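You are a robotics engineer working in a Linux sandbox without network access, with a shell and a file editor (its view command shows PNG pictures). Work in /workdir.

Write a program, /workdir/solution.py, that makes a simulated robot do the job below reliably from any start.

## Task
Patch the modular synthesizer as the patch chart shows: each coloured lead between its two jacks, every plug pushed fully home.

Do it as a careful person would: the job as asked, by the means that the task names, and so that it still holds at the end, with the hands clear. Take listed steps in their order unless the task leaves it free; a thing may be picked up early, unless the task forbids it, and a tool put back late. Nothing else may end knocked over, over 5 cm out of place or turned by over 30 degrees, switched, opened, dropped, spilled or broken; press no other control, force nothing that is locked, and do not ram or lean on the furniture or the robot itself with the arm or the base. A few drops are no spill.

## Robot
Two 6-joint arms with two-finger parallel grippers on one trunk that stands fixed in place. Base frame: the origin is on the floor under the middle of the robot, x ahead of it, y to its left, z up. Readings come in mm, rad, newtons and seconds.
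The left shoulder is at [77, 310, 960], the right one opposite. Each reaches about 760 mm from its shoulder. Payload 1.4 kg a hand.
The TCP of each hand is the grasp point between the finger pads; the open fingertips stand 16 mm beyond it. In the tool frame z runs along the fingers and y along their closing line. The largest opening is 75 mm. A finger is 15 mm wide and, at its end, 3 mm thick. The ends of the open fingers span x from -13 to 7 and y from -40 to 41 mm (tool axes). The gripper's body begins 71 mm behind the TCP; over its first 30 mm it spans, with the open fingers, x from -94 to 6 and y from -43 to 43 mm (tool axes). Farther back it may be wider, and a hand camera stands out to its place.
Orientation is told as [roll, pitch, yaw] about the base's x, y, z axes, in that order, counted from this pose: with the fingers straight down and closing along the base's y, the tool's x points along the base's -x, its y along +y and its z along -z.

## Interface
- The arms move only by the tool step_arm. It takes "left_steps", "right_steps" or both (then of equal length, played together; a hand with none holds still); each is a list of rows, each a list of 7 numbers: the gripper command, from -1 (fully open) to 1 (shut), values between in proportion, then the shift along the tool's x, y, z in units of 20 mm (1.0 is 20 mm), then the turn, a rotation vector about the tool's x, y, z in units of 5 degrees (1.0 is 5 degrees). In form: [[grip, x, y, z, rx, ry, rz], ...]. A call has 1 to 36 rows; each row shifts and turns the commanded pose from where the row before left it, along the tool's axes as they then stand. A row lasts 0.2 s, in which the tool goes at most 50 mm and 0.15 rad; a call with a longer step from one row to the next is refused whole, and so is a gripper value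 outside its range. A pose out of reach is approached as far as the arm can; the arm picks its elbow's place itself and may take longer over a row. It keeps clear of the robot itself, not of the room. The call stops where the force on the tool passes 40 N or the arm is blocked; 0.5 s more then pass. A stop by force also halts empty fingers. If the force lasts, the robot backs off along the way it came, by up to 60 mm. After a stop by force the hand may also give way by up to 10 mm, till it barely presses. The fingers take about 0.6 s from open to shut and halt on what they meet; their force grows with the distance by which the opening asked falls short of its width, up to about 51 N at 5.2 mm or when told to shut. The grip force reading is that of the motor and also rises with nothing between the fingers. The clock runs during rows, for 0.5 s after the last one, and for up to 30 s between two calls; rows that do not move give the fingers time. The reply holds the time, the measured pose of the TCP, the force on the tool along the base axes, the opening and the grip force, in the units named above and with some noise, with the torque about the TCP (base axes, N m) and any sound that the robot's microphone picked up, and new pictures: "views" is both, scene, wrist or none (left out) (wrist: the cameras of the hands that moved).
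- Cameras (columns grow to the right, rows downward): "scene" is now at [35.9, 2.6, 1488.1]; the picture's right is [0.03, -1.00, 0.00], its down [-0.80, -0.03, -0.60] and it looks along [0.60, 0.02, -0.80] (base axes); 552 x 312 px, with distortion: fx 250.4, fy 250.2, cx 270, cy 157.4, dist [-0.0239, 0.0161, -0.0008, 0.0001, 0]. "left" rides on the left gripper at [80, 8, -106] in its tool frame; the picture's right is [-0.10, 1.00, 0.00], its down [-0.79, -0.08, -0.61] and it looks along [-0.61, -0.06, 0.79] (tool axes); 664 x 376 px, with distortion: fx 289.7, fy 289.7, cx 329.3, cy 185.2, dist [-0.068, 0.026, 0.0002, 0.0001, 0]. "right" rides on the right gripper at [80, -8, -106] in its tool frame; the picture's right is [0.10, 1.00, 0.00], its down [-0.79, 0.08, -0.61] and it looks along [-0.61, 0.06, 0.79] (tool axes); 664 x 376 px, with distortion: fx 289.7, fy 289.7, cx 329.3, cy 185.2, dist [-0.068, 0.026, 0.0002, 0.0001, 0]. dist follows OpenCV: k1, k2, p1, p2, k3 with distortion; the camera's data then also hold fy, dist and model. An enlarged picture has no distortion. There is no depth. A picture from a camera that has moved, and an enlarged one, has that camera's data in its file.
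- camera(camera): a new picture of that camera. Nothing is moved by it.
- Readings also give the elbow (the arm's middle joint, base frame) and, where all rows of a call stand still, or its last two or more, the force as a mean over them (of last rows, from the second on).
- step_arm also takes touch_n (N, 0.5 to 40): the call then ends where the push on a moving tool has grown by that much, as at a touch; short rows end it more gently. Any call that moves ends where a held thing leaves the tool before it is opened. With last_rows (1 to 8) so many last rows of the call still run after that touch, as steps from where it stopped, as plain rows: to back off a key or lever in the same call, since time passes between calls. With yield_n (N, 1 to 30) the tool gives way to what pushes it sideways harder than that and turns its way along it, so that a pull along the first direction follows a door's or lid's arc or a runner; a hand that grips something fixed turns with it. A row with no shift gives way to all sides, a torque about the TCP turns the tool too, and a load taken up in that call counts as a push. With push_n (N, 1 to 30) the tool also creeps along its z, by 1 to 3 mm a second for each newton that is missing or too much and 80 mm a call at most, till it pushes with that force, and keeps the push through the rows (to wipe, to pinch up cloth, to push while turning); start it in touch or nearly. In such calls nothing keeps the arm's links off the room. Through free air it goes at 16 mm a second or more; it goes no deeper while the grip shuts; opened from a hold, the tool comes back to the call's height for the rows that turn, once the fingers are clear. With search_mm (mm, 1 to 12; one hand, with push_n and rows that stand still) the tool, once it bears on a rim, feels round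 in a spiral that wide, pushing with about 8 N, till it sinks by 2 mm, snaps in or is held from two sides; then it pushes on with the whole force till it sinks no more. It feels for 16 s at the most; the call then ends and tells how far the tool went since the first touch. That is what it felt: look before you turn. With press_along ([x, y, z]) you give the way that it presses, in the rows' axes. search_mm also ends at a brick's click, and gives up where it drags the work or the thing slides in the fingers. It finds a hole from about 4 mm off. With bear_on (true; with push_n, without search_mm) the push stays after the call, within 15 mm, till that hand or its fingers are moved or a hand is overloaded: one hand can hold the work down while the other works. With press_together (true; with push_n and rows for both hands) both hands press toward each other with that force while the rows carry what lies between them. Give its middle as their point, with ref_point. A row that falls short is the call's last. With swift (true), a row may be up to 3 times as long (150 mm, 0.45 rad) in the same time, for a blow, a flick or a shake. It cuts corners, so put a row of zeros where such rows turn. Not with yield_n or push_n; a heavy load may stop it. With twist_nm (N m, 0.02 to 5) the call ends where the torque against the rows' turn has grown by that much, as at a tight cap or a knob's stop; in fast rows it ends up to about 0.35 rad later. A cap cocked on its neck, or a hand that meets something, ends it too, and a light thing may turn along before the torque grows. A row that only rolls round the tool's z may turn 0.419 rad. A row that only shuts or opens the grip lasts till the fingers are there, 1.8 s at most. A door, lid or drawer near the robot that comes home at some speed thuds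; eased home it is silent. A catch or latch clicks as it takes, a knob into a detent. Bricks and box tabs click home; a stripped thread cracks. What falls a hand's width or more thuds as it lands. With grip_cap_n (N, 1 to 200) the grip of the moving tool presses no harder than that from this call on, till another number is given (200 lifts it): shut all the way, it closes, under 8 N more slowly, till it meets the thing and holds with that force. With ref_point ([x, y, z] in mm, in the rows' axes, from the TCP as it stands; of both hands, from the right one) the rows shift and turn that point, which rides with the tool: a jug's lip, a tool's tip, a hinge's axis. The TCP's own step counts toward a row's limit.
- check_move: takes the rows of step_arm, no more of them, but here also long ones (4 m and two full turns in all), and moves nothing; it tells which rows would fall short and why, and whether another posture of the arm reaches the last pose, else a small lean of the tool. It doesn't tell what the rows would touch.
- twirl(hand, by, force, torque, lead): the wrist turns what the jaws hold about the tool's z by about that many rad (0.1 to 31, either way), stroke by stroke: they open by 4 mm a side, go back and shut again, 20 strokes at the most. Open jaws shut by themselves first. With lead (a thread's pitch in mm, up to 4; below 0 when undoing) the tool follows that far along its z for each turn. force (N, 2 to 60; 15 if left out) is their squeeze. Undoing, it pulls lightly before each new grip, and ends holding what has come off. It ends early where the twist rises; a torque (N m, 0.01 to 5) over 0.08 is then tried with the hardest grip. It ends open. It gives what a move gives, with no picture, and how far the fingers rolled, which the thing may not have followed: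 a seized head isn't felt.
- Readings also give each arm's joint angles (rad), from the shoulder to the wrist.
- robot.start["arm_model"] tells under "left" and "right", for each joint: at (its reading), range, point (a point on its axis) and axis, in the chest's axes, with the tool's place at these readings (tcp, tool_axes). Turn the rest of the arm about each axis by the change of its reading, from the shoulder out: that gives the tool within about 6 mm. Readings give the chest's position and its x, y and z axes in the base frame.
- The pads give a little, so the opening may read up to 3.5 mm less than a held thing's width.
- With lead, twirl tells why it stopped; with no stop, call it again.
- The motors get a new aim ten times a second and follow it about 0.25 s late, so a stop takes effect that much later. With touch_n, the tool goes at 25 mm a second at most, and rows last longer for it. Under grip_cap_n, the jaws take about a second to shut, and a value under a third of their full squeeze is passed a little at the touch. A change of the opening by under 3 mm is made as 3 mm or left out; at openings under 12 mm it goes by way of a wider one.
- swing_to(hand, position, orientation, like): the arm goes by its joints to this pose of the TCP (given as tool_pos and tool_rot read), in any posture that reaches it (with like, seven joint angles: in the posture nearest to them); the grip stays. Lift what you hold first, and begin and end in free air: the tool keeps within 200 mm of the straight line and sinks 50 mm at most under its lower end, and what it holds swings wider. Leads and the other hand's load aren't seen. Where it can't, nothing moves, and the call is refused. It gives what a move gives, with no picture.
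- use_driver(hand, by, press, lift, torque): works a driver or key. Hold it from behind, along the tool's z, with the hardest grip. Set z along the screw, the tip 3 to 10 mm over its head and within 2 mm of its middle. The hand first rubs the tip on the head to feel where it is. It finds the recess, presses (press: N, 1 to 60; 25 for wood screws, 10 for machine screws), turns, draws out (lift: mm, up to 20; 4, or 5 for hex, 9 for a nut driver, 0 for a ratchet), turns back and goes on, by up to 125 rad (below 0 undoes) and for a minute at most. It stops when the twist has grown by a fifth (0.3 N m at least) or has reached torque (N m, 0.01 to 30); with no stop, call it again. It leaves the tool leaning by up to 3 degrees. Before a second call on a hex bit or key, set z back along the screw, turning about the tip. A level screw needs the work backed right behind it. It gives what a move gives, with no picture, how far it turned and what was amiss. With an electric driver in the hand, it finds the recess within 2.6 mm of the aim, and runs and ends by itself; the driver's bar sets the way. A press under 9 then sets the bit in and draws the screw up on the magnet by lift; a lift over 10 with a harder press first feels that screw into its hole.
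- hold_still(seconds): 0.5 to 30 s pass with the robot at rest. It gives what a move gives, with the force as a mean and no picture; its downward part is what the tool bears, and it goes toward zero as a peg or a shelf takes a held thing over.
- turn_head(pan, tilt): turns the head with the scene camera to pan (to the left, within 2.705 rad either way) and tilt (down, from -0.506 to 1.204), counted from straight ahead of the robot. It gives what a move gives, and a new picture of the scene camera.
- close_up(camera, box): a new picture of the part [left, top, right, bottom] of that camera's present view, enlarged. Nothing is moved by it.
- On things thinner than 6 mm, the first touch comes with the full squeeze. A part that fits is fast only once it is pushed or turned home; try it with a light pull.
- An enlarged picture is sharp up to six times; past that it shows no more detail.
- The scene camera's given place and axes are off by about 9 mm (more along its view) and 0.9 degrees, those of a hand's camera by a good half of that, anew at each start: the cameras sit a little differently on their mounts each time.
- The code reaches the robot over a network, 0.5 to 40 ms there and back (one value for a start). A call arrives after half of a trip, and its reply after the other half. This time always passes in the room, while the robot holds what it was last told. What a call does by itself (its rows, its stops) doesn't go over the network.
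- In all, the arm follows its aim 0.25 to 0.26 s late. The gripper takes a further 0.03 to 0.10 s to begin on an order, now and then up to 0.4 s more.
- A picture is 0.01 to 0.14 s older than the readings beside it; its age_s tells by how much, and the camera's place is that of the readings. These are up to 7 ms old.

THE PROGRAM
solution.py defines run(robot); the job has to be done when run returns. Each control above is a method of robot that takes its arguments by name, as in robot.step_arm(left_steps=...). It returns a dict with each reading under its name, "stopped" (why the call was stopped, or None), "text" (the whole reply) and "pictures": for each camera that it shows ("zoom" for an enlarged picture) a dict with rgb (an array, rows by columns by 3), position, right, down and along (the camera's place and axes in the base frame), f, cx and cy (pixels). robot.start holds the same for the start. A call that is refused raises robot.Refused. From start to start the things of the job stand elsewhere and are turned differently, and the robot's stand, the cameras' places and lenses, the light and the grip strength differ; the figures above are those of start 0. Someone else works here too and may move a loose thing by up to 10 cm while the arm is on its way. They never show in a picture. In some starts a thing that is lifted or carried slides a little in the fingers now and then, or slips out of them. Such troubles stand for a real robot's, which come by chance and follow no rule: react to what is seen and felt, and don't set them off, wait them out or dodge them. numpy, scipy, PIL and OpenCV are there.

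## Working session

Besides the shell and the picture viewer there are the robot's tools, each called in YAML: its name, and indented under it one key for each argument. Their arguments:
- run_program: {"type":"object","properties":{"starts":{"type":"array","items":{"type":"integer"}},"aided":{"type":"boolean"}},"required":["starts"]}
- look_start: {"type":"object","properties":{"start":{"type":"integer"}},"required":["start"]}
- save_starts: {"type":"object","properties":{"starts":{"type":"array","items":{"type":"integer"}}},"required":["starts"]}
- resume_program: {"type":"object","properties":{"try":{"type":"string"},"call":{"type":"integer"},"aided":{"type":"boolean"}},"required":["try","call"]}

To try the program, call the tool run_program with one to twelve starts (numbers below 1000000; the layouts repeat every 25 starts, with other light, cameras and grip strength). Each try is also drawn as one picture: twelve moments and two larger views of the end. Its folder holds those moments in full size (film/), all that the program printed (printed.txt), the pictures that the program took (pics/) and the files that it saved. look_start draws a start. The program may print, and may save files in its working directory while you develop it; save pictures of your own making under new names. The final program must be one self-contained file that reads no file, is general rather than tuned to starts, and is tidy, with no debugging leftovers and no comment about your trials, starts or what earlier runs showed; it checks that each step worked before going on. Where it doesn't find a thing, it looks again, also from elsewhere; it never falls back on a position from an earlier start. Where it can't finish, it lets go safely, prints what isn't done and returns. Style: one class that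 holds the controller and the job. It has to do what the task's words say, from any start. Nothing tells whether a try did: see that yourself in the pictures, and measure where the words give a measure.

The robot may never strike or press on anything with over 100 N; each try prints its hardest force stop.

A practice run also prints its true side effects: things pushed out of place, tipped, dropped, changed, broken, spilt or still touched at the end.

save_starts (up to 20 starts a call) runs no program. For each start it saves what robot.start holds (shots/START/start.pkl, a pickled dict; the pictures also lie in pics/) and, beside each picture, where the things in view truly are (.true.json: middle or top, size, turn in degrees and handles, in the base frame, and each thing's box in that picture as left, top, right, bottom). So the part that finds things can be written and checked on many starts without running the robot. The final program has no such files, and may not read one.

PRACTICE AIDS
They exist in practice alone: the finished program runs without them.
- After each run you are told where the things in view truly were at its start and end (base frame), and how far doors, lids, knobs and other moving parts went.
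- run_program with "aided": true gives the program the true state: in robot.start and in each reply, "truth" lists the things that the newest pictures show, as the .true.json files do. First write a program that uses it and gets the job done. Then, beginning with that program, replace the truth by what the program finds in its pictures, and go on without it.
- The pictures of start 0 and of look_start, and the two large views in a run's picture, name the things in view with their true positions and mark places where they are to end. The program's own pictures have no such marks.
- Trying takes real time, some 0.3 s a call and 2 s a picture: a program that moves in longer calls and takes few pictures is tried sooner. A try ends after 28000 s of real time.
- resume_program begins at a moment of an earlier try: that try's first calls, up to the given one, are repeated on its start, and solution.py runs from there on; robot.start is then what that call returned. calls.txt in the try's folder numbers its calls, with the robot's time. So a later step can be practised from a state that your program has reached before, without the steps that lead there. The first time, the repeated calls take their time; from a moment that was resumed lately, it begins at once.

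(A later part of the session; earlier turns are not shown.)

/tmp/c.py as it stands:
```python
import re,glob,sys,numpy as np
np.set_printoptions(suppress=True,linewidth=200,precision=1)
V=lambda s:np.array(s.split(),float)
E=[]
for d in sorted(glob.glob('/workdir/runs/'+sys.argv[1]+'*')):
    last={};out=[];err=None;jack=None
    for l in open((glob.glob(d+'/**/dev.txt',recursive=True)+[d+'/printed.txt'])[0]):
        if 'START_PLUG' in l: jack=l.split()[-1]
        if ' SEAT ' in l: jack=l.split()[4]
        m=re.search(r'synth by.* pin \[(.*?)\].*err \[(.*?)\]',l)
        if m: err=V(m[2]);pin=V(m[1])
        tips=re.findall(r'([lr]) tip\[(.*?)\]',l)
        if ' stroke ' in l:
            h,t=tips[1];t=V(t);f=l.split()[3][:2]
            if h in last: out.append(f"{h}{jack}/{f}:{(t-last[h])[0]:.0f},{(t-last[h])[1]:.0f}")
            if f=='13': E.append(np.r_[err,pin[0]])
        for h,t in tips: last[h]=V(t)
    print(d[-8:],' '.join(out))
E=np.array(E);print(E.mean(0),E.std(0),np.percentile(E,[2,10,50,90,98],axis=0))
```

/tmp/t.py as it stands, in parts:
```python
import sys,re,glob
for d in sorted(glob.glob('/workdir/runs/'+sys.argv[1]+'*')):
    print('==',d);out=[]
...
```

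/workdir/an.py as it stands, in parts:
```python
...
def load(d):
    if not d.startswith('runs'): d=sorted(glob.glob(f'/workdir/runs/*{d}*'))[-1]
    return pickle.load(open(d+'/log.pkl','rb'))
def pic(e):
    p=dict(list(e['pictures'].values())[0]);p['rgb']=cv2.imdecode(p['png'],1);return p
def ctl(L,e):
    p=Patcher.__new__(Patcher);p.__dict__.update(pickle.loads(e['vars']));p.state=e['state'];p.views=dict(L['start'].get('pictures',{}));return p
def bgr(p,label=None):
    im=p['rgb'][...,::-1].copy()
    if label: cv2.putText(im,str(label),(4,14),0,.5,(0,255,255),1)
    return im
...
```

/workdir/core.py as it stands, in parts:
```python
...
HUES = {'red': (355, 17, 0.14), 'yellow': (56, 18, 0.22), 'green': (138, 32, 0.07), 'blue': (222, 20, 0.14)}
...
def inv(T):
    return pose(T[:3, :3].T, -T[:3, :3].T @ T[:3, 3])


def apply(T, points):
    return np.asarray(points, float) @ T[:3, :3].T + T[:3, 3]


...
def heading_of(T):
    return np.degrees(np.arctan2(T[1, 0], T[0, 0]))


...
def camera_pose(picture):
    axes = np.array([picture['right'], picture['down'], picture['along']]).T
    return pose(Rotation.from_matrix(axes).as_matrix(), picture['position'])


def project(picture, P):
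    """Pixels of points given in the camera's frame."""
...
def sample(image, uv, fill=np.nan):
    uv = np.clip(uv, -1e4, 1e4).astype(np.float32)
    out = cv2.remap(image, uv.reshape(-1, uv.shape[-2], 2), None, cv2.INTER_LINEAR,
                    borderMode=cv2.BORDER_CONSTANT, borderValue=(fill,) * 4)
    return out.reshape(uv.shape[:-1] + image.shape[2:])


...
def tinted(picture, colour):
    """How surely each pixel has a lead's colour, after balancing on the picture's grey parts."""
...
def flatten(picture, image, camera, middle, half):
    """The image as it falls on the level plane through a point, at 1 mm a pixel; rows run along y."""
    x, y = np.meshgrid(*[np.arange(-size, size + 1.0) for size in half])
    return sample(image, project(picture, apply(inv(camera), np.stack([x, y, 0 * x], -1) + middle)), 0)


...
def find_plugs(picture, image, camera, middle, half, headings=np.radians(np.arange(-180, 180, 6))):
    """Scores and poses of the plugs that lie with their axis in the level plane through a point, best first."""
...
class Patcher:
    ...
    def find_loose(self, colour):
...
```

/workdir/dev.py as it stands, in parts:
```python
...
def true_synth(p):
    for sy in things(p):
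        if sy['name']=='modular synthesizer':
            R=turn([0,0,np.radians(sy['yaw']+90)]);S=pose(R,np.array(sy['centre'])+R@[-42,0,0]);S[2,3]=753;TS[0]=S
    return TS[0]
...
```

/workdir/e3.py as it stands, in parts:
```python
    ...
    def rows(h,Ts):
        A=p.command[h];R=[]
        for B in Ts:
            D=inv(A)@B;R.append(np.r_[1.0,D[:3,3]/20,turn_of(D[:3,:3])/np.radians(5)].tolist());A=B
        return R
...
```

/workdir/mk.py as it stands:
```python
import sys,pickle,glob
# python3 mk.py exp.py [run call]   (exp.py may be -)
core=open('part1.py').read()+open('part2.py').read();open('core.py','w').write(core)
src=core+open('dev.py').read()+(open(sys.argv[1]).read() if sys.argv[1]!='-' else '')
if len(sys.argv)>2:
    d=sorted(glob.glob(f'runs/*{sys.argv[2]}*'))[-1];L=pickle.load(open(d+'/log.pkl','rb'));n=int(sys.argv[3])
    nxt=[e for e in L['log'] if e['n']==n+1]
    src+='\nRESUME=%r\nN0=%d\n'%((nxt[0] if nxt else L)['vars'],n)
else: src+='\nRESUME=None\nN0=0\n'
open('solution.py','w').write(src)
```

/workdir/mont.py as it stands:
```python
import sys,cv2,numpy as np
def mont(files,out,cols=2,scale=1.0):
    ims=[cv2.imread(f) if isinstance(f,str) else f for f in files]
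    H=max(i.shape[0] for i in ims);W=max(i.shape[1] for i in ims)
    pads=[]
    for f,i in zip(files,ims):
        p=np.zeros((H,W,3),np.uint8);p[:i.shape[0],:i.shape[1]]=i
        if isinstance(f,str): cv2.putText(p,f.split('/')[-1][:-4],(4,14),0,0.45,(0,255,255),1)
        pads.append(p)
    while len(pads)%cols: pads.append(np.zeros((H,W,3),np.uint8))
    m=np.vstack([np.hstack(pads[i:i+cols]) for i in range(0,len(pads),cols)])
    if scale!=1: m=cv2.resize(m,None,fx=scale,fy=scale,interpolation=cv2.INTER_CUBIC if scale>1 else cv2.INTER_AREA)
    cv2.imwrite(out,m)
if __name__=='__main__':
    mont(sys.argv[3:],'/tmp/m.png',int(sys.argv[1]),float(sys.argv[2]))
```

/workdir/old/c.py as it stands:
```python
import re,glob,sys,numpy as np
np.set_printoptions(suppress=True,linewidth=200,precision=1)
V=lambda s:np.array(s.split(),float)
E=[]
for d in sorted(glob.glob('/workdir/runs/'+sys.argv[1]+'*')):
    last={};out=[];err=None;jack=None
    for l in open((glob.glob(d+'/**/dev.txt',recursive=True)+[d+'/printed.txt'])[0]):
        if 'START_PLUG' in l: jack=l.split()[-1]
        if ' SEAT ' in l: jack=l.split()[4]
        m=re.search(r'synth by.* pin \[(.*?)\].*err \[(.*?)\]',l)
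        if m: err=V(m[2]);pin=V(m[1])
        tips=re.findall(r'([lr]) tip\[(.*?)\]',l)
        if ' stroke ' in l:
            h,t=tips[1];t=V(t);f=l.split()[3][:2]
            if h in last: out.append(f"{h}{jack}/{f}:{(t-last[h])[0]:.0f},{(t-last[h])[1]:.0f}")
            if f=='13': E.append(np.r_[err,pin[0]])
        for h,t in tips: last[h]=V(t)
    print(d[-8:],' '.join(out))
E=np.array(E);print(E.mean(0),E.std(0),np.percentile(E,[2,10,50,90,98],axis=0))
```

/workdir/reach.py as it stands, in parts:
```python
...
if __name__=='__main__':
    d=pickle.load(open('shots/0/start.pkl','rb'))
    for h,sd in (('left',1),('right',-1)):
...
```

```bash
cd /workdir; ls runs/030_start14; for s in 14 81; do grep -a "SURVEY\|  yellow" runs/030_start$s/dev.txt | cut -c1-150 | head -4;  grep -a "SURVEY\|  yellow" runs/030_start$s/dev.txt | cut -c1-150 | tail -9; done; cat > /tmp/y.py <<'E'
exec(open('/workdir/an.py').read())
ims=[]
for r in ('030_start14','030_start81'):
    L=load(r);es=[e for e in L['log'] if e['tag']=='survey' and 'pictures' in e and e['name']=='close_up']
    P=pic(es[1]);t=tinted(P,'yellow');ims+=[bgr(P,es[1]['n']),cv2.cvtColor((255*t).astype(np.uint8),cv2.COLOR_GRAY2BGR)]
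mont(ims,'/tmp/m.png',2,1.4)
E
python3 /tmp/y.py
```

```text
calls.txt
dev.txt
film
film.png
log.pkl
pics
printed.txt
solution.py
[22 t20] SURVEY True synth [0.12 0.02] 0.0 true (array([450., -20.]), np.float64(0.0))
[34 t44] SURVEY True synth [0.08 0.04] 0.0 true (array([451., -20.]), np.float64(0.0))
[64 t83] SURVEY True synth [ 0.12 -0.25] 0.1 true (array([450., -20.]), np.float64(0.0))
[94 t125] SURVEY True synth [ 0.07 -0.25] 0.1 true (array([451., -20.]), np.float64(0.0))
[106 t150] SURVEY True synth [ 0.19 -0.26] 0.1 true (array([451., -20.]), np.float64(0.0))
[138 t191] SURVEY True synth [ 0.29 -0.54] 0.2 true (array([451., -20.]), np.float64(0.0))
[168 t232] SURVEY True synth [ 0.24 -0.78] 0.2 true (array([450., -21.]), np.float64(0.0))
[180 t258] SURVEY True synth [ 0.31 -0.74] 0.3 true (array([451., -21.]), np.float64(0.0))
[212 t301] SURVEY True synth [ 0.3  -0.38] 0.1 true (array([451., -20.]), np.float64(0.0))
[242 t343] SURVEY True synth [ 0.32 -0.41] 0.1 true (array([451., -20.]), np.float64(0.0))
[245 t345] SURVEY True synth [-0.48  0.88] 0.1 true (array([451., -20.]), np.float64(0.0))
[248 t347] SURVEY True synth [ 0.66 -1.73] 0.2 true (array([451., -20.]), np.float64(0.0))
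[251 t349] SURVEY True synth [ 0.79 -0.17] 0.1 true (array([451., -20.]), np.float64(0.0))
[22 t21] SURVEY True synth [-0.01 -0.12] -0.0 true (array([450.,  80.]), np.float64(0.0))
[34 t44] SURVEY True synth [ 0.03 -0.04] -0.0 true (array([451.,  80.]), np.float64(0.0))
[69 t96] SURVEY True synth [4.62 2.18] -1.9 true (array([455.03,  82.47]), np.float64(-2.0))
[82 t118] SURVEY True synth [4.67 2.27] -1.9 true (array([455.03,  82.47]), np.float64(-2.0))
[129 t188] SURVEY True synth [4.55 2.33] -1.9 true (array([455.03,  82.47]), np.float64(-2.0))
[161 t230] SURVEY True synth [4.59 1.98] -1.8 true (array([455.03,  82.47]), np.float64(-2.0))
[193 t274] SURVEY True synth [4.54 1.89] -1.7 true (array([455.03,  82.47]), np.float64(-2.0))
[205 t297] SURVEY True synth [4.65 1.93] -1.7 true (array([455.03,  82.47]), np.float64(-2.0))
[238 t341] SURVEY True synth [4.66 1.91] -1.7 true (array([455.03,  82.47]), np.float64(-2.0))
[270 t385] SURVEY True synth [4.65 2.06] -1.7 true (array([455.03,  82.47]), np.float64(-2.0))
[273 t387] SURVEY True synth [5.31 3.87] -1.8 true (array([455.03,  82.47]), np.float64(-2.0))
[276 t389] SURVEY True synth [2.89 0.46] -1.7 true (array([455.03,  82.47]), np.float64(-2.0))
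[279 t391] SURVEY True synth [5.8 1.8] -1.7 true (array([455.03,  82.47]), np.float64(-2.0))
```

View /tmp/m.png

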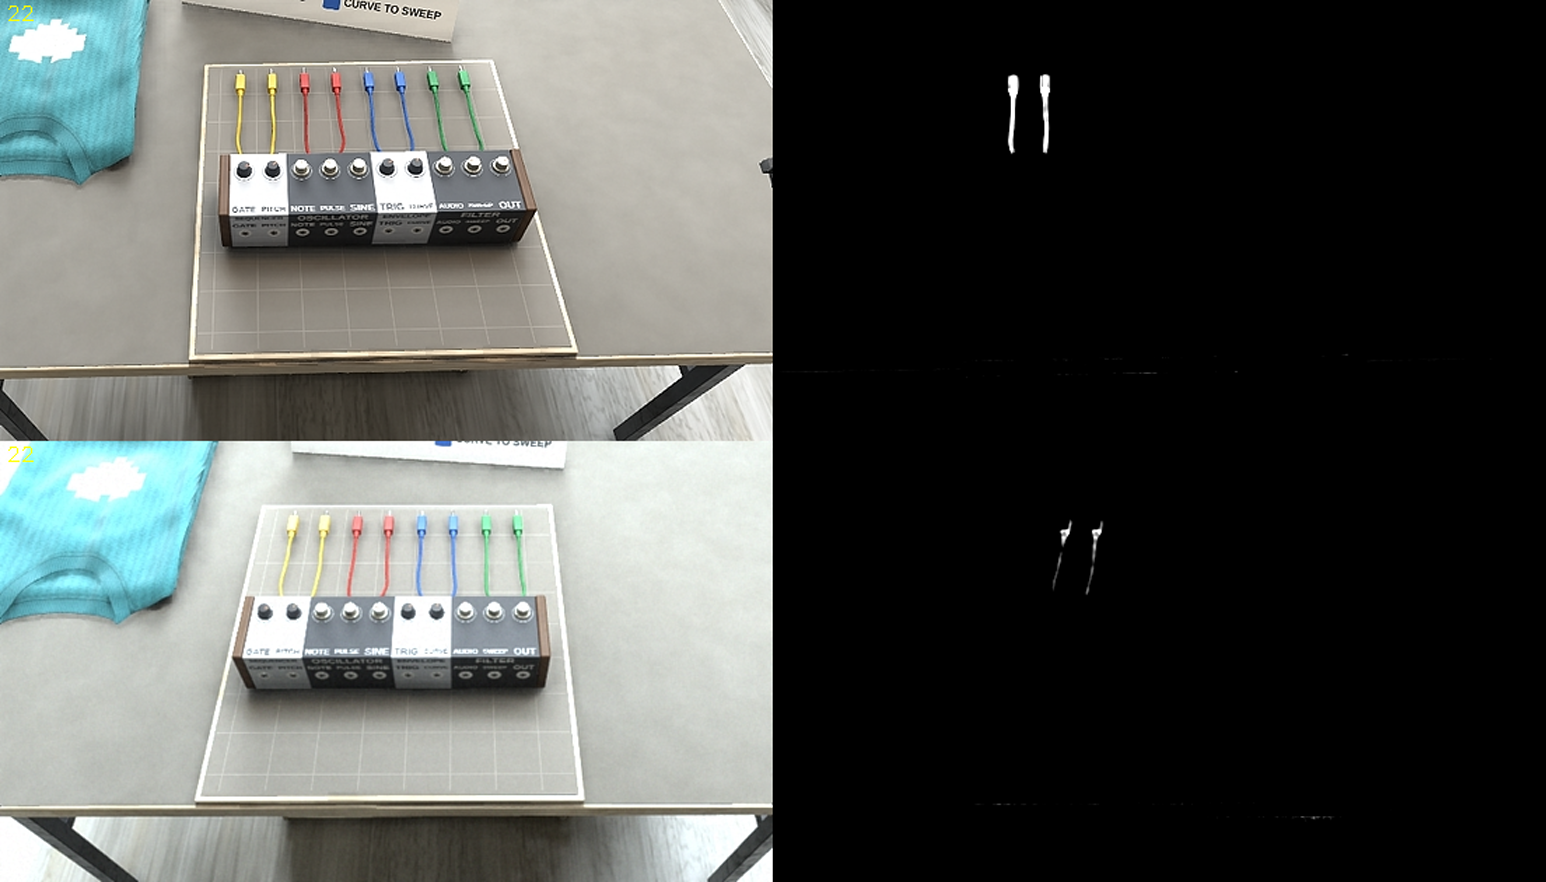

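```bash
cd /workdir; cat > /tmp/y2.py <<'E'
exec(open('/workdir/an.py').read())
for r in ('030_start14','030_start81'):
    L=load(r);es=[e for e in L['log'] if e['tag']=='survey' and 'pictures' in e and e['name']=='close_up']
    p=ctl(L,es[1]);P=p.overview=pic(es[1]);print(r,p.chart)
    for colour in HUES:
        image=tinted(P,colour);middle, half = apply(p.board, [80, 0, 0]), np.array([280, 430])
        fl=flatten(P, image, p.head, middle, half);rows, columns = np.nonzero(fl > 0.7)
        low, high = np.array([columns.min(), rows.min()]), np.array([columns.max(), rows.max()])
        print(colour,len(rows),low,high,[(round(s,2),apply(inv(p.synth),T[:3,3]).round(),round(heading_of(T))) for s,T in find_plugs(P, image, p.head, middle + [*((low + high) // 2 - half), 0],(high - low) // 2 + 3)],len(p.find_loose(colour)))
    h,s,v=P['hsv']
    for y in (157,113):
        uv=project(P,apply(inv(p.head)@p.synth,[(x,y,8) for x in (250,258,266,272)])).round().astype(int)
        print([(P['rgb'][b,a].tolist(),round(float(h[b,a])),round(float(s[b,a]),2)) for a,b in uv])
E
python3 /tmp/y2.py; ls shots | wc -l; ls shots | tr '\n' ' '
```

```text
030_start14 {'red': [0, 5], 'yellow': [1, 2], 'green': [4, 7], 'blue': [6, 8]}
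red 2139 [337 448] [480 506] [(0.78, array([278.,  68.,   0.]), 6), (0.77, array([277.,  23.,   0.]), 6)] 2
yellow 1923 [338 539] [477 597] [(0.75, array([275., 111.,   0.]), 0), (0.75, array([276., 156.,   0.]), 0)] 2
green 2178 [340 266] [485 326] [(0.82, array([ 278., -160.,    0.]), 0), (0.81, array([ 278., -116.,    0.]), 0)] 2
blue 2130 [339 357] [483 416] [(0.81, array([278., -69.,   0.]), 0), (0.81, array([278., -25.,   0.]), 0)] 2
[([255, 252, 148], 58, 0.43), ([252, 241, 127], 55, 0.49), ([251, 236, 121], 54, 0.5), ([251, 242, 167], 56, 0.31)]
[([255, 255, 153], 58, 0.43), ([251, 240, 133], 55, 0.44), ([250, 238, 129], 55, 0.45), ([252, 242, 162], 55, 0.33)]
030_start81 {'red': [0, 5], 'yellow': [1, 2], 'green': [4, 7], 'blue': [6, 8]}
red 1889 [338 448] [478 505] [(0.79, array([274.,  68.,   0.]), 0), (0.78, array([274.,  24.,   0.]), 0)] 2
yellow 262 [420 538] [464 593] [] 0
green 2020 [337 267] [480 324] [(0.77, array([ 277., -113.,    0.]), 0), (0.76, array([ 277., -156.,    0.]), 0)] 2
blue 1727 [336 358] [479 414] [(0.68, array([276., -22.,   0.]), 0), (0.46, array([275., -66.,   0.]), 0)] 2
[([255, 255, 213], 57, 0.19), ([255, 255, 235], 60, 0.09), ([253, 255, 232], 63, 0.09), ([255, 255, 236], 62, 0.07)]
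[([255, 255, 215], 60, 0.17), ([255, 255, 218], 60, 0.15), ([255, 255, 214], 59, 0.16), ([254, 255, 223], 60, 0.12)]
25
0 1 10 11 12 13 14 15 16 17 18 19 2 20 21 22 23 24 3 4 5 6 7 8 9 
```

```bash
cd /workdir; grep -a -A9 "^\[22 t20\] SURVEY" runs/030_start14/dev.txt | cut -c1-150; cat > /tmp/y3.py <<'E'
exec(open('/workdir/an.py').read())
L=load('030_start14');es=[e for e in L['log'] if e['tag']=='survey' and 'pictures' in e and e['name']=='close_up']
for e in es[1::2]:
    p=ctl(L,e);P=p.overview=pic(e);colour='yellow'
    image=tinted(P,colour);middle, half = apply(p.board, [80, 0, 0]), np.array([280, 430])
    fl=flatten(P, image, p.head, middle, half);rows, columns = np.nonzero(fl > 0.7)
    print(e['n'],len(rows),len(p.find_loose(colour)),p.gaps.keys(),{k:len(v) for k,v in ctl(L,L['log'][e['n']] if e['n']<len(L['log']) else e).loose.items()})
E
python3 /tmp/y3.py
```

```text
[22 t20] SURVEY True synth [0.12 0.02] 0.0 true (array([450., -20.]), np.float64(0.0))
     red [262.5  23.1   2. ] hd0 pitch-0.0 TRUE [260.  23.   2.] hd0 tilt90 err [2.5 0.1 0. ]
     red [262.5  66.9   2. ] hd0 pitch-0.0 TRUE [260.  67.   2.] hd0 tilt90 err [ 2.5 -0.1  0. ]
     green [ 264.6 -157.4    2. ] hd0 pitch-0.0 TRUE [ 260. -157.    2.] hd0 tilt90 err [ 4.6 -0.4  0. ]
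     green [ 264.6 -113.6    2. ] hd0 pitch-0.0 TRUE [ 260. -113.    2.] hd0 tilt90 err [ 4.6 -0.6  0. ]
     blue [264.5 -22.6   2. ] hd6 pitch-0.0 TRUE [260. -23.   2.] hd0 tilt90 err [4.5 0.4 0. ]
     blue [264.5 -66.4   2. ] hd6 pitch-0.0 TRUE [260. -67.   2.] hd0 tilt90 err [4.5 0.6 0. ]
[22 t20] LAY_LEAD green right [214.0, -156.0, -2.0, 30.0, 42.0] 42 67.0 0
[24 t26]   cable [ 666.43 -174.84  749.98]
[25 t27]    ease r tip[ 212.1 -154.5   10.3] lag[ 0.5 -1.2  3.7] w42.1 miss[ 1.9 -0.7  2. ]
22 1923 2 dict_keys([]) {'red': 2, 'yellow': 2, 'green': 2, 'blue': 2}
34 1943 2 dict_keys([]) {'red': 2, 'yellow': 2, 'green': 2, 'blue': 2}
66 1924 2 dict_keys([7]) {'red': 2, 'yellow': 2, 'green': 1, 'blue': 2}
99 1931 2 dict_keys([4, 7]) {'red': 2, 'yellow': 2, 'green': 0, 'blue': 2}
111 1944 2 dict_keys([4, 7]) {'red': 2, 'yellow': 2, 'green': 0, 'blue': 2}
150 1947 2 dict_keys([4, 7, 8]) {'red': 2, 'yellow': 2, 'green': 0, 'blue': 1}
163 1965 2 dict_keys([4, 7, 8]) {'red': 2, 'yellow': 2, 'green': 0, 'blue': 1}
193 1953 2 dict_keys([4, 7, 6, 8]) {'red': 2, 'yellow': 2, 'green': 0, 'blue': 0}
206 1961 2 dict_keys([4, 7, 6, 8]) {'red': 2, 'yellow': 2, 'green': 0, 'blue': 0}
243 1920 2 dict_keys([0, 4, 7, 6, 8]) {'red': 1, 'yellow': 2, 'green': 0, 'blue': 0}
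278 1911 2 dict_keys([0, 5, 4, 7, 6, 8]) {'red': 0, 'yellow': 2, 'green': 0, 'blue': 0}
287 2022 2 dict_keys([0, 5, 4, 7, 6, 8]) {'red': 0, 'yellow': 2, 'green': 0, 'blue': 0}
299 2455 2 dict_keys([0, 5, 4, 7, 6, 8]) {'red': 0, 'yellow': 2, 'green': 0, 'blue': 0}
338 2442 1 dict_keys([0, 5, 2, 4, 7, 6, 8]) {'red': 0, 'yellow': 1, 'green': 0, 'blue': 0}
370 2875 0 dict_keys([0, 5, 1, 2, 4, 7, 6, 8]) {'red': 0, 'yellow': 1, 'green': 0, 'blue': 0}
```

```bash
cd /workdir; sed -i "s#d=sorted(glob.glob(f'/workdir/runs/\*{d}\*'))\[-1\]#d=(sorted(glob.glob(f'/workdir/runs/*{d}')) or sorted(glob.glob(f'/workdir/runs/*{d}*')))[-1]#" an.py; sed -i "s#d=sorted(glob.glob(f'runs/\*{sys.argv\[2\]}\*'))\[-1\]#d=sorted(glob.glob(f'runs/*{sys.argv[2]}'))[-1]#" mk.py; sed -i "s#sorted(glob.glob('/workdir/runs/'+sys.argv\[1\]+'\*'))#(glob.glob('/workdir/runs/'+sys.argv[1]) or sorted(glob.glob('/workdir/runs/'+sys.argv[1]+'*')))#" /tmp/t.py; python3 /tmp/y2.py | head -7; python3 /tmp/y.py
```

```text
030_start14 {'red': [0, 5], 'yellow': [1, 2], 'green': [4, 7], 'blue': [6, 8]}
red 1823 [339 447] [479 503] [(0.79, array([276.,  23.,   0.]), 0), (0.73, array([276.,  67.,   0.]), 0)] 2
yellow 295 [394 539] [452 592] [] 0
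green 2022 [337 265] [482 323] [(0.81, array([ 278., -158.,    0.]), 0), (0.8, array([ 278., -114.,    0.]), 0)] 2
blue 2226 [339 356] [482 414] [(0.77, array([278., -21.,   0.]), 6), (0.77, array([278., -65.,   0.]), 6)] 2
[([255, 255, 230], 58, 0.11), ([254, 254, 248], 61, 0.03), ([255, 255, 253], 63, 0.01), ([255, 255, 255], 60, 0.01)]
[([255, 255, 221], 59, 0.14), ([255, 255, 250], 60, 0.03), ([255, 255, 249], 59, 0.03), ([255, 255, 240], 59, 0.07)]
```

View /tmp/m.png

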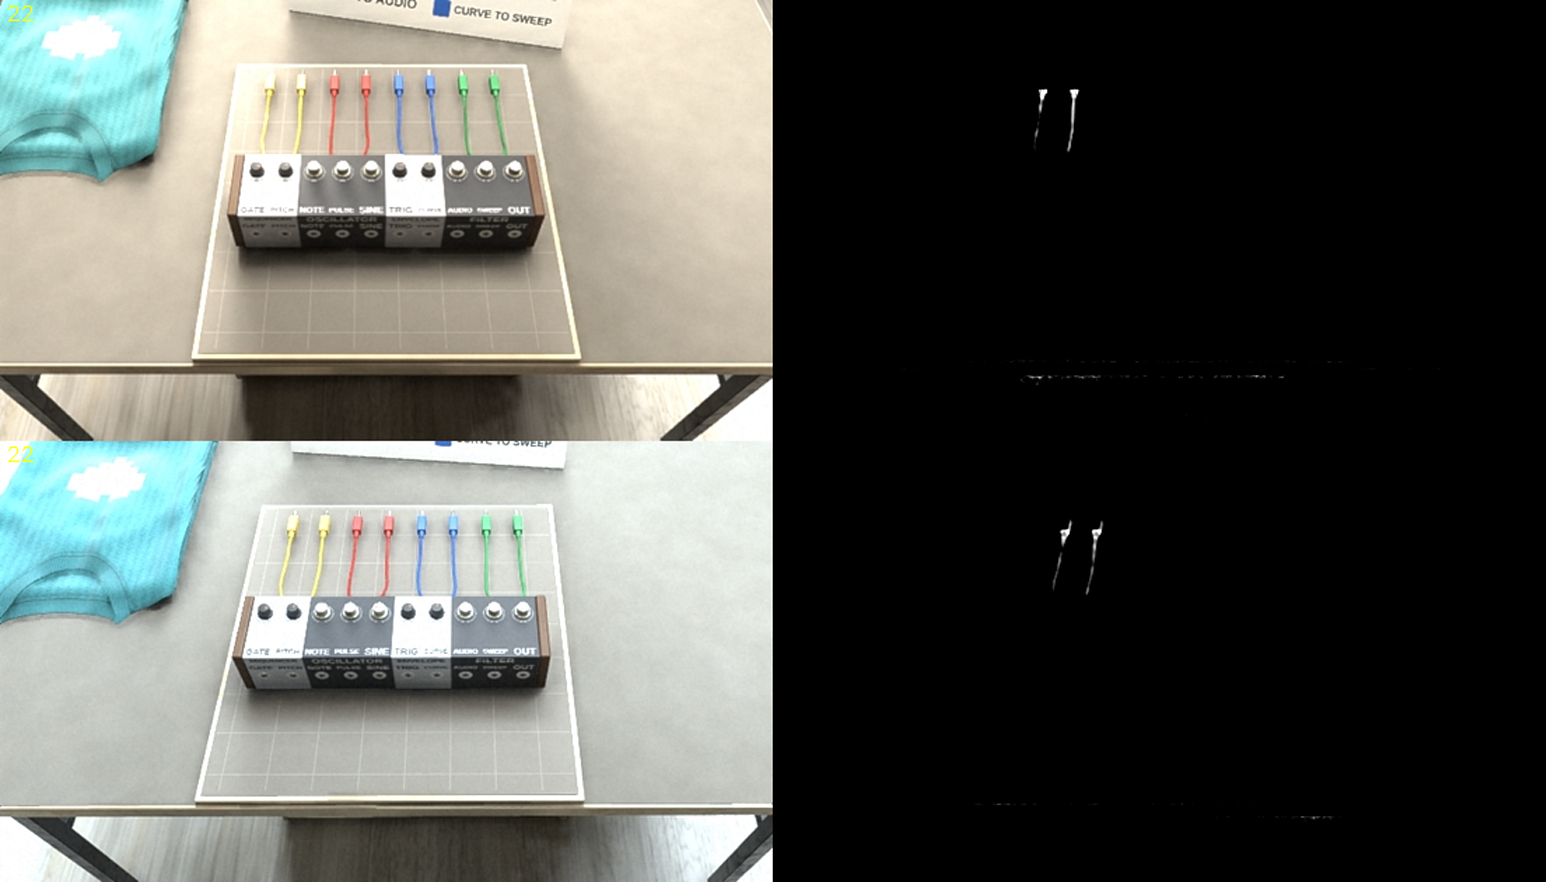

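save_starts:
  starts: [200,201,202,203,204,205,206,207,208,209,210,211,212,213,214,215,216,217,218,219]

```text
shots/200: start.pkl, pics/000_scene.true.json, pics/000_right.true.json, pics/000_left.true.json
shots/201: start.pkl, pics/000_scene.true.json, pics/000_right.true.json, pics/000_left.true.json
shots/202: start.pkl, pics/000_scene.true.json, pics/000_right.true.json, pics/000_left.true.json
shots/203: start.pkl, pics/000_scene.true.json, pics/000_right.true.json, pics/000_left.true.json
shots/204: start.pkl, pics/000_scene.true.json, pics/000_right.true.json, pics/000_left.true.json
shots/205: start.pkl, pics/000_scene.true.json, pics/000_right.true.json, pics/000_left.true.json
shots/206: start.pkl, pics/000_scene.true.json, pics/000_right.true.json, pics/000_left.true.json
shots/207: start.pkl, pics/000_scene.true.json, pics/000_right.true.json, pics/000_left.true.json
shots/208: start.pkl, pics/000_scene.true.json, pics/000_right.true.json, pics/000_left.true.json
shots/209: start.pkl, pics/000_scene.true.json, pics/000_right.true.json, pics/000_left.true.json
shots/210: start.pkl, pics/000_scene.true.json, pics/000_right.true.json, pics/000_left.true.json
shots/211: start.pkl, pics/000_scene.true.json, pics/000_right.true.json, pics/000_left.true.json
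shots/212: start.pkl, pics/000_scene.true.json, pics/000_right.true.json, pics/000_left.true.json
shots/213: start.pkl, pics/000_scene.true.json, pics/000_right.true.json, pics/000_left.true.json
shots/214: start.pkl, pics/000_scene.true.json, pics/000_right.true.json, pics/000_left.true.json
shots/215: start.pkl, pics/000_scene.true.json, pics/000_right.true.json, pics/000_left.true.json
shots/216: start.pkl, pics/000_scene.true.json, pics/000_right.true.json, pics/000_left.true.json
shots/217: start.pkl, pics/000_scene.true.json, pics/000_right.true.json, pics/000_left.true.json
shots/218: start.pkl, pics/000_scene.true.json, pics/000_right.true.json, pics/000_left.true.json
shots/219: start.pkl, pics/000_scene.true.json, pics/000_right.true.json, pics/000_left.true.json
```

```bash
cd /workdir; python3 /tmp/c.py 030_ | cut -c1-260; python3 /tmp/t.py 030_ | grep -v "^$" | grep -v "\.\. -> True START [0-9]\.\. h\.\{1,4\} F S13/0 -> [0-9.]*$" | grep -v "SEAT.*[0-9]\.\{2,4\} <[0-9]* heard: snap> S23/[0-9.]*$" | grep -v "LAY_LEAD.*0\.\.$" | cut -c1-250 | sed -E 's/([0-9]\.[0-9])[0-9]{3,}/\1/g'
```

```text
_start11 l7/13:3,-1 l7/23:2,-1 l7/26:1,-2 l4/13:2,-0 l4/23:1,-1 r2/13:1,1 r2/23:0,2 r1/13:0,2 r1/23:2,2 l8/13:2,-2 l8/23:4,1 l6/13:0,-0 l6/23:1,-3 r0/13:2,-2 r0/23:0,0 r5/13:3,0 r5/23:4,1
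start110 l7/13:1,-2 l7/23:2,-1 l4/13:3,-2 l4/23:5,-1 r2/13:0,2 r2/23:0,1 r1/13:0,0 r1/23:2,-1 r0/13:3,-0 r0/23:0,2 r0/26:2,-0 r5/13:-1,2 r5/23:0,2 l8/13:-1,-3 l8/23:2,-1 l8/26:-1,-1 l8/29:1,-2 l6/13:0,-2 l6/26:0,-2
_start14 l7/13:0,-4 l7/23:2,-1 l4/13:2,-2 l4/23:2,-2 l8/13:-1,-4 l8/23:2,-0 l6/13:2,-1 l6/23:2,-2 r0/13:2,2 r0/23:2,4 r5/13:2,1 r5/23:4,2
start146 l7/13:-0,-2 l7/23:2,-2 l4/13:0,-0 l4/23:-0,-4 l4/26:0,-4 l8/13:1,-1 l8/23:1,-3 l8/26:0,-4 l8/29:0,-5 l8/23:1,-1 l6/13:2,-0 l6/23:-0,-5 r0/13:2,2 r0/23:1,2 r0/26:4,1 r5/13:1,1 r5/23:-0,2 r2/13:4,1 r2/23:3,3 r2/26:2,1 r1/13:2,1 r1/23:3,3
_start18 l7/13:0,-3 l7/23:4,3 l7/26:2,0 l7/29:1,-1 l7/32:1,-0 l4/13:2,1 l4/29:1,0 r2/13:0,0 r2/26:1,-1 r2/29:1,-0 r1/13:-1,-1 r1/26:2,0 l8/13:2,2 l8/23:0,4 l6/13:2,2 l6/23:2,2 r0/13:1,-0 r0/23:2,-1 r0/26:2,1 r5/13:2,0 r5/23:2,1
_start22 l7/13:-0,-1 l7/23:1,-1 l4/13:-1,-1 l4/23:-0,-2 l4/26:1,1 r2/13:-1,2 r2/23:1,-1 r1/13:3,2 r1/23:0,2 r0/13:1,3 r0/23:1,3 r5/13:1,3 r5/23:2,2 l8/13:-0,-0 l8/23:2,0 l6/13:-1,0 l6/23:3,-1
_start24 l7/13:1,-2 l7/23:1,-1 l4/13:2,-1 l4/23:-0,-1 r2/13:2,1 r2/23:2,1 r1/13:0,2 r1/23:1,1 r1/26:0,2 r0/13:1,2 r0/23:0,2 r5/13:1,1 r5/23:1,1 l8/13:0,-0 l8/23:-1,-1 l8/26:0,0 l6/13:2,-0 l6/23:0,-2
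_start31 r2/13:1,3 r2/23:0,0 r1/13:-1,2 r1/23:1,1 r0/13:2,1 r0/23:-0,1 r5/13:1,2 r5/23:1,0 l8/13:2,1 l8/23:3,0 r6/13:2,1 r6/23:0,0 r6/26:1,1 r7/13:0,0 r7/23:0,0 r7/26:0,-1 r7/29:0,0 r7/32:0,3 l7/23:1,-0 r4/13:-0,2 r4/23:0,1
_start57 l7/13:2,-1 l7/23:1,-0 l4/13:2,1 l4/23:2,1 l8/13:3,-2 l8/23:2,2 l6/13:1,0 l6/23:0,0 r0/13:4,1 r0/23:3,0 r5/13:1,2 r5/23:1,3 r2/13:1,5 r2/23:2,1 r1/13:-1,2 r1/23:2,1
0_start7 l7/13:3,0 l7/23:1,-4 l4/13:1,-1 l4/23:2,2 l8/13:3,1 l8/23:-1,-2 l6/13:-1,-1 l6/23:2,0 r0/13:1,3 r0/23:2,3 r5/13:2,2 r5/23:2,1 r5/26:1,3 r2/13:2,2 r2/23:2,2 r1/13:1,2 r1/23:4,2
_start81 r0/13:2,0 r0/23:-0,3 r0/26:1,2 r0/29:-0,3 r0/23:3,0 r5/13:0,1 r5/23:-0,2 l8/13:0,0 l8/23:-1,-2 l6/13:0,2 l6/23:-0,-1 r7/13:2,1 r7/23:-0,1 r4/13:-1,3 r4/23:1,-2
0_start9 l7/13:6,-3 l7/23:1,-4 l4/13:4,-3 l4/23:4,-2 r2/13:2,-1 r2/23:2,2 r1/13:1,-0 r1/23:0,1 l8/13:1,-3 l8/23:4,-2 l8/26:3,-3 l8/29:7,-3 l6/13:4,-5 l6/26:4,-2 r0/13:2,-1 r0/23:1,-1 l5/13:6,-4 l5/23:5,-4
[ 1.5  0.4 -0.1  4.4] [1.  0.5 0.5 0.9] [[-0.4 -0.8 -1.3  2.4]
 [ 0.3 -0.4 -0.8  3.3]
 [ 1.4  0.5 -0.2  4.3]
 [ 2.9  1.   0.5  5.8]
 [ 3.7  1.2  1.   6.2]]
== /workdir/runs/030_start11
54 t70 SEAT right 7 4.7.. S23/2.8.. <64 heard: snap> S26/0
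== /workdir/runs/030_start110
206 t287 SEAT left 0 2.8.. S23/0.9 <213 heard: snap> S26/0
283 t399 SEAT right 8 4.8.. S23/2.8.. S26/0.1 <294 heard: snap> S29/0
320 t451 SEAT right 6 2.3.. <326 heard: snap> S26/0.3
== /workdir/runs/030_start14
Not done: the yellow plug is not home in jack 2 from the left
Not done: the yellow plug is not home in jack 3 from the left
== /workdir/runs/030_start146
88 t116 SEAT right 4 5.7.. S23/3.7 <95 heard: snap> S26/1.2
133 t184 SEAT right 8 5.9.. S23/4.0 S26/2.0.. <144  12 (right hand):  blocked; > S29/1.6
229 t334 SEAT left 0 5.0.... S23/3.1 <239 heard: snap> S26/1.6
321 t472 SEAT left 2 4.8.... S23/2.8.. <334 heard: snap> S26/0.3
== /workdir/runs/030_start18
56 t73 SEAT right 7 4.9.. S23/2.9 S26/1.1.. S29/1.0 <68 heard: snap> S32/0
92 t129 SEAT right 4 4.6.. <98 heard: snap> S29/2.7
136 t192 SEAT left 2 5.8.. S26/3.9 <143 heard: snap> S29/0.7
169 t238 SEAT left 1 3.5.. <175 heard: snap> S26/1.5
286 t412 SEAT left 0 5.0.. S23/3.0 <293 heard: snap> S26/1.3
== /workdir/runs/030_start22
86 t115 SEAT right 4 3.2.. S23/1.2 <93 heard: snap> S26/0
== /workdir/runs/030_start24
169 t236 SEAT left 1 5.5.. S23/3.6 <176 heard: snap> S26/1.1
286 t414 SEAT right 8 4.3.. S23/2.4 <293 heard: snap> S26/0
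== /workdir/runs/030_start31
235 t339 SEAT left 6 6.2.. S23/4.3 <242 heard: snap> S26/0
278 t409 SEAT left 7 6.0.. S23/4.0 S26/0 S29/0 <287  9 (left hand): the force on the tool passed its limit a> S32/0
== /workdir/runs/030_start57
== /workdir/runs/030_start7
140 t191 TAKE_PLUG blue right [-50.0, -238.0, 9.0, -42.0, 180.0].. -> True START 6.. h.. F. h. F S13/0 -> 3.237
242 t342 SEAT left 5 4.0.. S23/2.0 <249 heard: snap> S26/0
== /workdir/runs/030_start81
54 t72 SEAT left 0 3.6.. S23/1.7 S26/0.1.. S29/0
104 t146 SEAT left 5 3.7.. <110 heard: snap> <110  9 (left hand): the force on the tool passed its limit a> S23/1.8
Not done: the yellow plug is not home in jack 2 from the left
Not done: the yellow plug is not home in jack 3 from the left
== /workdir/runs/030_start9
213 t299 SEAT right 8 5.1.. S23/3.1.. S26/0.8 <224 heard: snap> S29/0
250 t352 SEAT right 6 2.6.. <256 heard: snap> S26/0.6
260 t365 LAY_LEAD red left [202.0, 66.0, -1.0, -54.0, 48.0] 54 77.0 0 cable None!
266 t375 LAY_LEAD red right [203.0, 24.0, -1.0, 60.0, 48.0] 54 77.0 0.. <271  1 (right hand): the held thing left the tool; >
```

save_starts:
  starts: [220,221,222,223,224,225,226,227,228,229,230,231,232,233,234,235,236,237,238,239]

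```text
shots/220: start.pkl, pics/000_scene.true.json, pics/000_right.true.json, pics/000_left.true.json
shots/221: start.pkl, pics/000_scene.true.json, pics/000_right.true.json, pics/000_left.true.json
shots/222: start.pkl, pics/000_scene.true.json, pics/000_right.true.json, pics/000_left.true.json
shots/223: start.pkl, pics/000_scene.true.json, pics/000_right.true.json, pics/000_left.true.json
shots/224: start.pkl, pics/000_scene.true.json, pics/000_right.true.json, pics/000_left.true.json
shots/225: start.pkl, pics/000_scene.true.json, pics/000_right.true.json, pics/000_left.true.json
shots/226: start.pkl, pics/000_scene.true.json, pics/000_right.true.json, pics/000_left.true.json
shots/227: start.pkl, pics/000_scene.true.json, pics/000_right.true.json, pics/000_left.true.json
shots/228: start.pkl, pics/000_scene.true.json, pics/000_right.true.json, pics/000_left.true.json
shots/229: start.pkl, pics/000_scene.true.json, pics/000_right.true.json, pics/000_left.true.json
shots/230: start.pkl, pics/000_scene.true.json, pics/000_right.true.json, pics/000_left.true.json
shots/231: start.pkl, pics/000_scene.true.json, pics/000_right.true.json, pics/000_left.true.json
shots/232: start.pkl, pics/000_scene.true.json, pics/000_right.true.json, pics/000_left.true.json
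shots/233: start.pkl, pics/000_scene.true.json, pics/000_right.true.json, pics/000_left.true.json
shots/234: start.pkl, pics/000_scene.true.json, pics/000_right.true.json, pics/000_left.true.json
shots/235: start.pkl, pics/000_scene.true.json, pics/000_right.true.json, pics/000_left.true.json
shots/236: start.pkl, pics/000_scene.true.json, pics/000_right.true.json, pics/000_left.true.json
shots/237: start.pkl, pics/000_scene.true.json, pics/000_right.true.json, pics/000_left.true.json
shots/238: start.pkl, pics/000_scene.true.json, pics/000_right.true.json, pics/000_left.true.json
shots/239: start.pkl, pics/000_scene.true.json, pics/000_right.true.json, pics/000_left.true.json
```

save_starts:
  starts: [240,241,242,243,244,245,246,247,248,249,250,251,252,253,254,255,256,257,258,259]

```text
shots/240: start.pkl, pics/000_scene.true.json, pics/000_right.true.json, pics/000_left.true.json
shots/241: start.pkl, pics/000_scene.true.json, pics/000_right.true.json, pics/000_left.true.json
shots/242: start.pkl, pics/000_scene.true.json, pics/000_right.true.json, pics/000_left.true.json
shots/243: start.pkl, pics/000_scene.true.json, pics/000_right.true.json, pics/000_left.true.json
shots/244: start.pkl, pics/000_scene.true.json, pics/000_right.true.json, pics/000_left.true.json
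shots/245: start.pkl, pics/000_scene.true.json, pics/000_right.true.json, pics/000_left.true.json
shots/246: start.pkl, pics/000_scene.true.json, pics/000_right.true.json, pics/000_left.true.json
shots/247: start.pkl, pics/000_scene.true.json, pics/000_right.true.json, pics/000_left.true.json
shots/248: start.pkl, pics/000_scene.true.json, pics/000_right.true.json, pics/000_left.true.json
shots/249: start.pkl, pics/000_scene.true.json, pics/000_right.true.json, pics/000_left.true.json
shots/250: start.pkl, pics/000_scene.true.json, pics/000_right.true.json, pics/000_left.true.json
shots/251: start.pkl, pics/000_scene.true.json, pics/000_right.true.json, pics/000_left.true.json
shots/252: start.pkl, pics/000_scene.true.json, pics/000_right.true.json, pics/000_left.true.json
shots/253: start.pkl, pics/000_scene.true.json, pics/000_right.true.json, pics/000_left.true.json
shots/254: start.pkl, pics/000_scene.true.json, pics/000_right.true.json, pics/000_left.true.json
shots/255: start.pkl, pics/000_scene.true.json, pics/000_right.true.json, pics/000_left.true.json
shots/256: start.pkl, pics/000_scene.true.json, pics/000_right.true.json, pics/000_left.true.json
shots/257: start.pkl, pics/000_scene.true.json, pics/000_right.true.json, pics/000_left.true.json
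shots/258: start.pkl, pics/000_scene.true.json, pics/000_right.true.json, pics/000_left.true.json
shots/259: start.pkl, pics/000_scene.true.json, pics/000_right.true.json, pics/000_left.true.json
```

save_starts:
  starts: [260,261,262,263,264,265,266,267,268,269,270,271,272,273,274,275,276,277,278,279]

```text
shots/260: start.pkl, pics/000_scene.true.json, pics/000_right.true.json, pics/000_left.true.json
shots/261: start.pkl, pics/000_scene.true.json, pics/000_right.true.json, pics/000_left.true.json
shots/262: start.pkl, pics/000_scene.true.json, pics/000_right.true.json, pics/000_left.true.json
shots/263: start.pkl, pics/000_scene.true.json, pics/000_right.true.json, pics/000_left.true.json
shots/264: start.pkl, pics/000_scene.true.json, pics/000_right.true.json, pics/000_left.true.json
shots/265: start.pkl, pics/000_scene.true.json, pics/000_right.true.json, pics/000_left.true.json
shots/266: start.pkl, pics/000_scene.true.json, pics/000_right.true.json, pics/000_left.true.json
shots/267: start.pkl, pics/000_scene.true.json, pics/000_right.true.json, pics/000_left.true.json
shots/268: start.pkl, pics/000_scene.true.json, pics/000_right.true.json, pics/000_left.true.json
shots/269: start.pkl, pics/000_scene.true.json, pics/000_right.true.json, pics/000_left.true.json
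shots/270: start.pkl, pics/000_scene.true.json, pics/000_right.true.json, pics/000_left.true.json
shots/271: start.pkl, pics/000_scene.true.json, pics/000_right.true.json, pics/000_left.true.json
shots/272: start.pkl, pics/000_scene.true.json, pics/000_right.true.json, pics/000_left.true.json
shots/273: start.pkl, pics/000_scene.true.json, pics/000_right.true.json, pics/000_left.true.json
shots/274: start.pkl, pics/000_scene.true.json, pics/000_right.true.json, pics/000_left.true.json
shots/275: start.pkl, pics/000_scene.true.json, pics/000_right.true.json, pics/000_left.true.json
shots/276: start.pkl, pics/000_scene.true.json, pics/000_right.true.json, pics/000_left.true.json
shots/277: start.pkl, pics/000_scene.true.json, pics/000_right.true.json, pics/000_left.true.json
shots/278: start.pkl, pics/000_scene.true.json, pics/000_right.true.json, pics/000_left.true.json
shots/279: start.pkl, pics/000_scene.true.json, pics/000_right.true.json, pics/000_left.true.json
```

save_starts:
  starts: [280,281,282,283,284,285,286,287,288,289,290,291,292,293,294,295,296,297,298,299]

```text
shots/280: start.pkl, pics/000_scene.true.json, pics/000_right.true.json, pics/000_left.true.json
shots/281: start.pkl, pics/000_scene.true.json, pics/000_right.true.json, pics/000_left.true.json
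shots/282: start.pkl, pics/000_scene.true.json, pics/000_right.true.json, pics/000_left.true.json
shots/283: start.pkl, pics/000_scene.true.json, pics/000_right.true.json, pics/000_left.true.json
shots/284: start.pkl, pics/000_scene.true.json, pics/000_right.true.json, pics/000_left.true.json
shots/285: start.pkl, pics/000_scene.true.json, pics/000_right.true.json, pics/000_left.true.json
shots/286: start.pkl, pics/000_scene.true.json, pics/000_right.true.json, pics/000_left.true.json
shots/287: start.pkl, pics/000_scene.true.json, pics/000_right.true.json, pics/000_left.true.json
shots/288: start.pkl, pics/000_scene.true.json, pics/000_right.true.json, pics/000_left.true.json
shots/289: start.pkl, pics/000_scene.true.json, pics/000_right.true.json, pics/000_left.true.json
shots/290: start.pkl, pics/000_scene.true.json, pics/000_right.true.json, pics/000_left.true.json
shots/291: start.pkl, pics/000_scene.true.json, pics/000_right.true.json, pics/000_left.true.json
shots/292: start.pkl, pics/000_scene.true.json, pics/000_right.true.json, pics/000_left.true.json
shots/293: start.pkl, pics/000_scene.true.json, pics/000_right.true.json, pics/000_left.true.json
shots/294: start.pkl, pics/000_scene.true.json, pics/000_right.true.json, pics/000_left.true.json
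shots/295: start.pkl, pics/000_scene.true.json, pics/000_right.true.json, pics/000_left.true.json
shots/296: start.pkl, pics/000_scene.true.json, pics/000_right.true.json, pics/000_left.true.json
shots/297: start.pkl, pics/000_scene.true.json, pics/000_right.true.json, pics/000_left.true.json
shots/298: start.pkl, pics/000_scene.true.json, pics/000_right.true.json, pics/000_left.true.json
shots/299: start.pkl, pics/000_scene.true.json, pics/000_right.true.json, pics/000_left.true.json
```

```bash
cd /workdir; cat > /tmp/l.py <<'E'
exec(open('/workdir/an.py').read())
import json
rows=[];ims={}
for d in glob.glob('/workdir/shots/*'):
    S=pickle.load(open(d+'/start.pkl','rb'));P=S['pictures']['scene'];T=json.load(open(d+'/pics/000_scene.true.json'))
    T=T['things'] if isinstance(T,dict) else T
    sy=[t for t in T if t['name']=='modular synthesizer'][0]['centre']
    C=inv(camera_pose(P));uv=project(P,apply(C,[(sy[0]+x,sy[1]+y,750) for x in (-170,280) for y in (-215,215)]))
    lo=uv.min(0).astype(int)-3;hi=uv.max(0).astype(int)+3;im=P['rgb'][max(lo[1],0):hi[1],lo[0]:hi[0]]
    g=lambda x:np.median(sample(P['rgb'].astype(np.float32),project(P,apply(C,[[(sy[0]+x+dx,sy[1]+y,750) for y in range(-180,181,20) for dx in (-10,0,10)]])))[0],0)
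    n=int(d.split('/')[-1]);rows.append((n,*g(170),*g(-130)));im=cv2.resize(im[...,::-1],(190,150),interpolation=cv2.INTER_CUBIC);cv2.putText(im,str(n),(2,146),0,.45,(0,0,255),1);ims[n]=im
R=np.array(rows);o=np.argsort(-R[:,1:4].mean(1));print(np.percentile(R[:,1:4].mean(1),[0,5,25,50,75,90,95,100]))
cast=np.log(R[:,1]/R[:,3]);gc=np.log(R[:,2]/np.sqrt(R[:,1]*R[:,3]))
print('bright',R[o[:16],0].astype(int),R[o[:16],1:4].mean(1).round());print('dark',R[o[-8:],0].astype(int))
print('warm',R[np.argsort(-cast)[:6],0],np.sort(cast)[[-1,-6,5,0]],'cool',R[np.argsort(cast)[:6],0],'green',R[np.argsort(gc)[[0,1,-2,-1]],0],np.sort(gc)[[0,-1]])
sel=list(R[o[:16],0])+list(R[o[-8:],0])+list(R[np.argsort(-cast)[:4],0])+list(R[np.argsort(cast)[:4],0])
mont([ims[int(n)] for n in sel],'/tmp/m.png',8,1)
E
python3 /tmp/l.py
```

```text
Traceback (most recent call last):
  File "/tmp/l.py", line 7, in <module>
    sy=[t for t in T if t['name']=='modular synthesizer'][0]['centre']
       ~~~~~~~~~~~~~~~~~~~~~~~~~~~~~~~~~~~~~~~~~~~~~~~~~~^^^
IndexError: list index out of range
```

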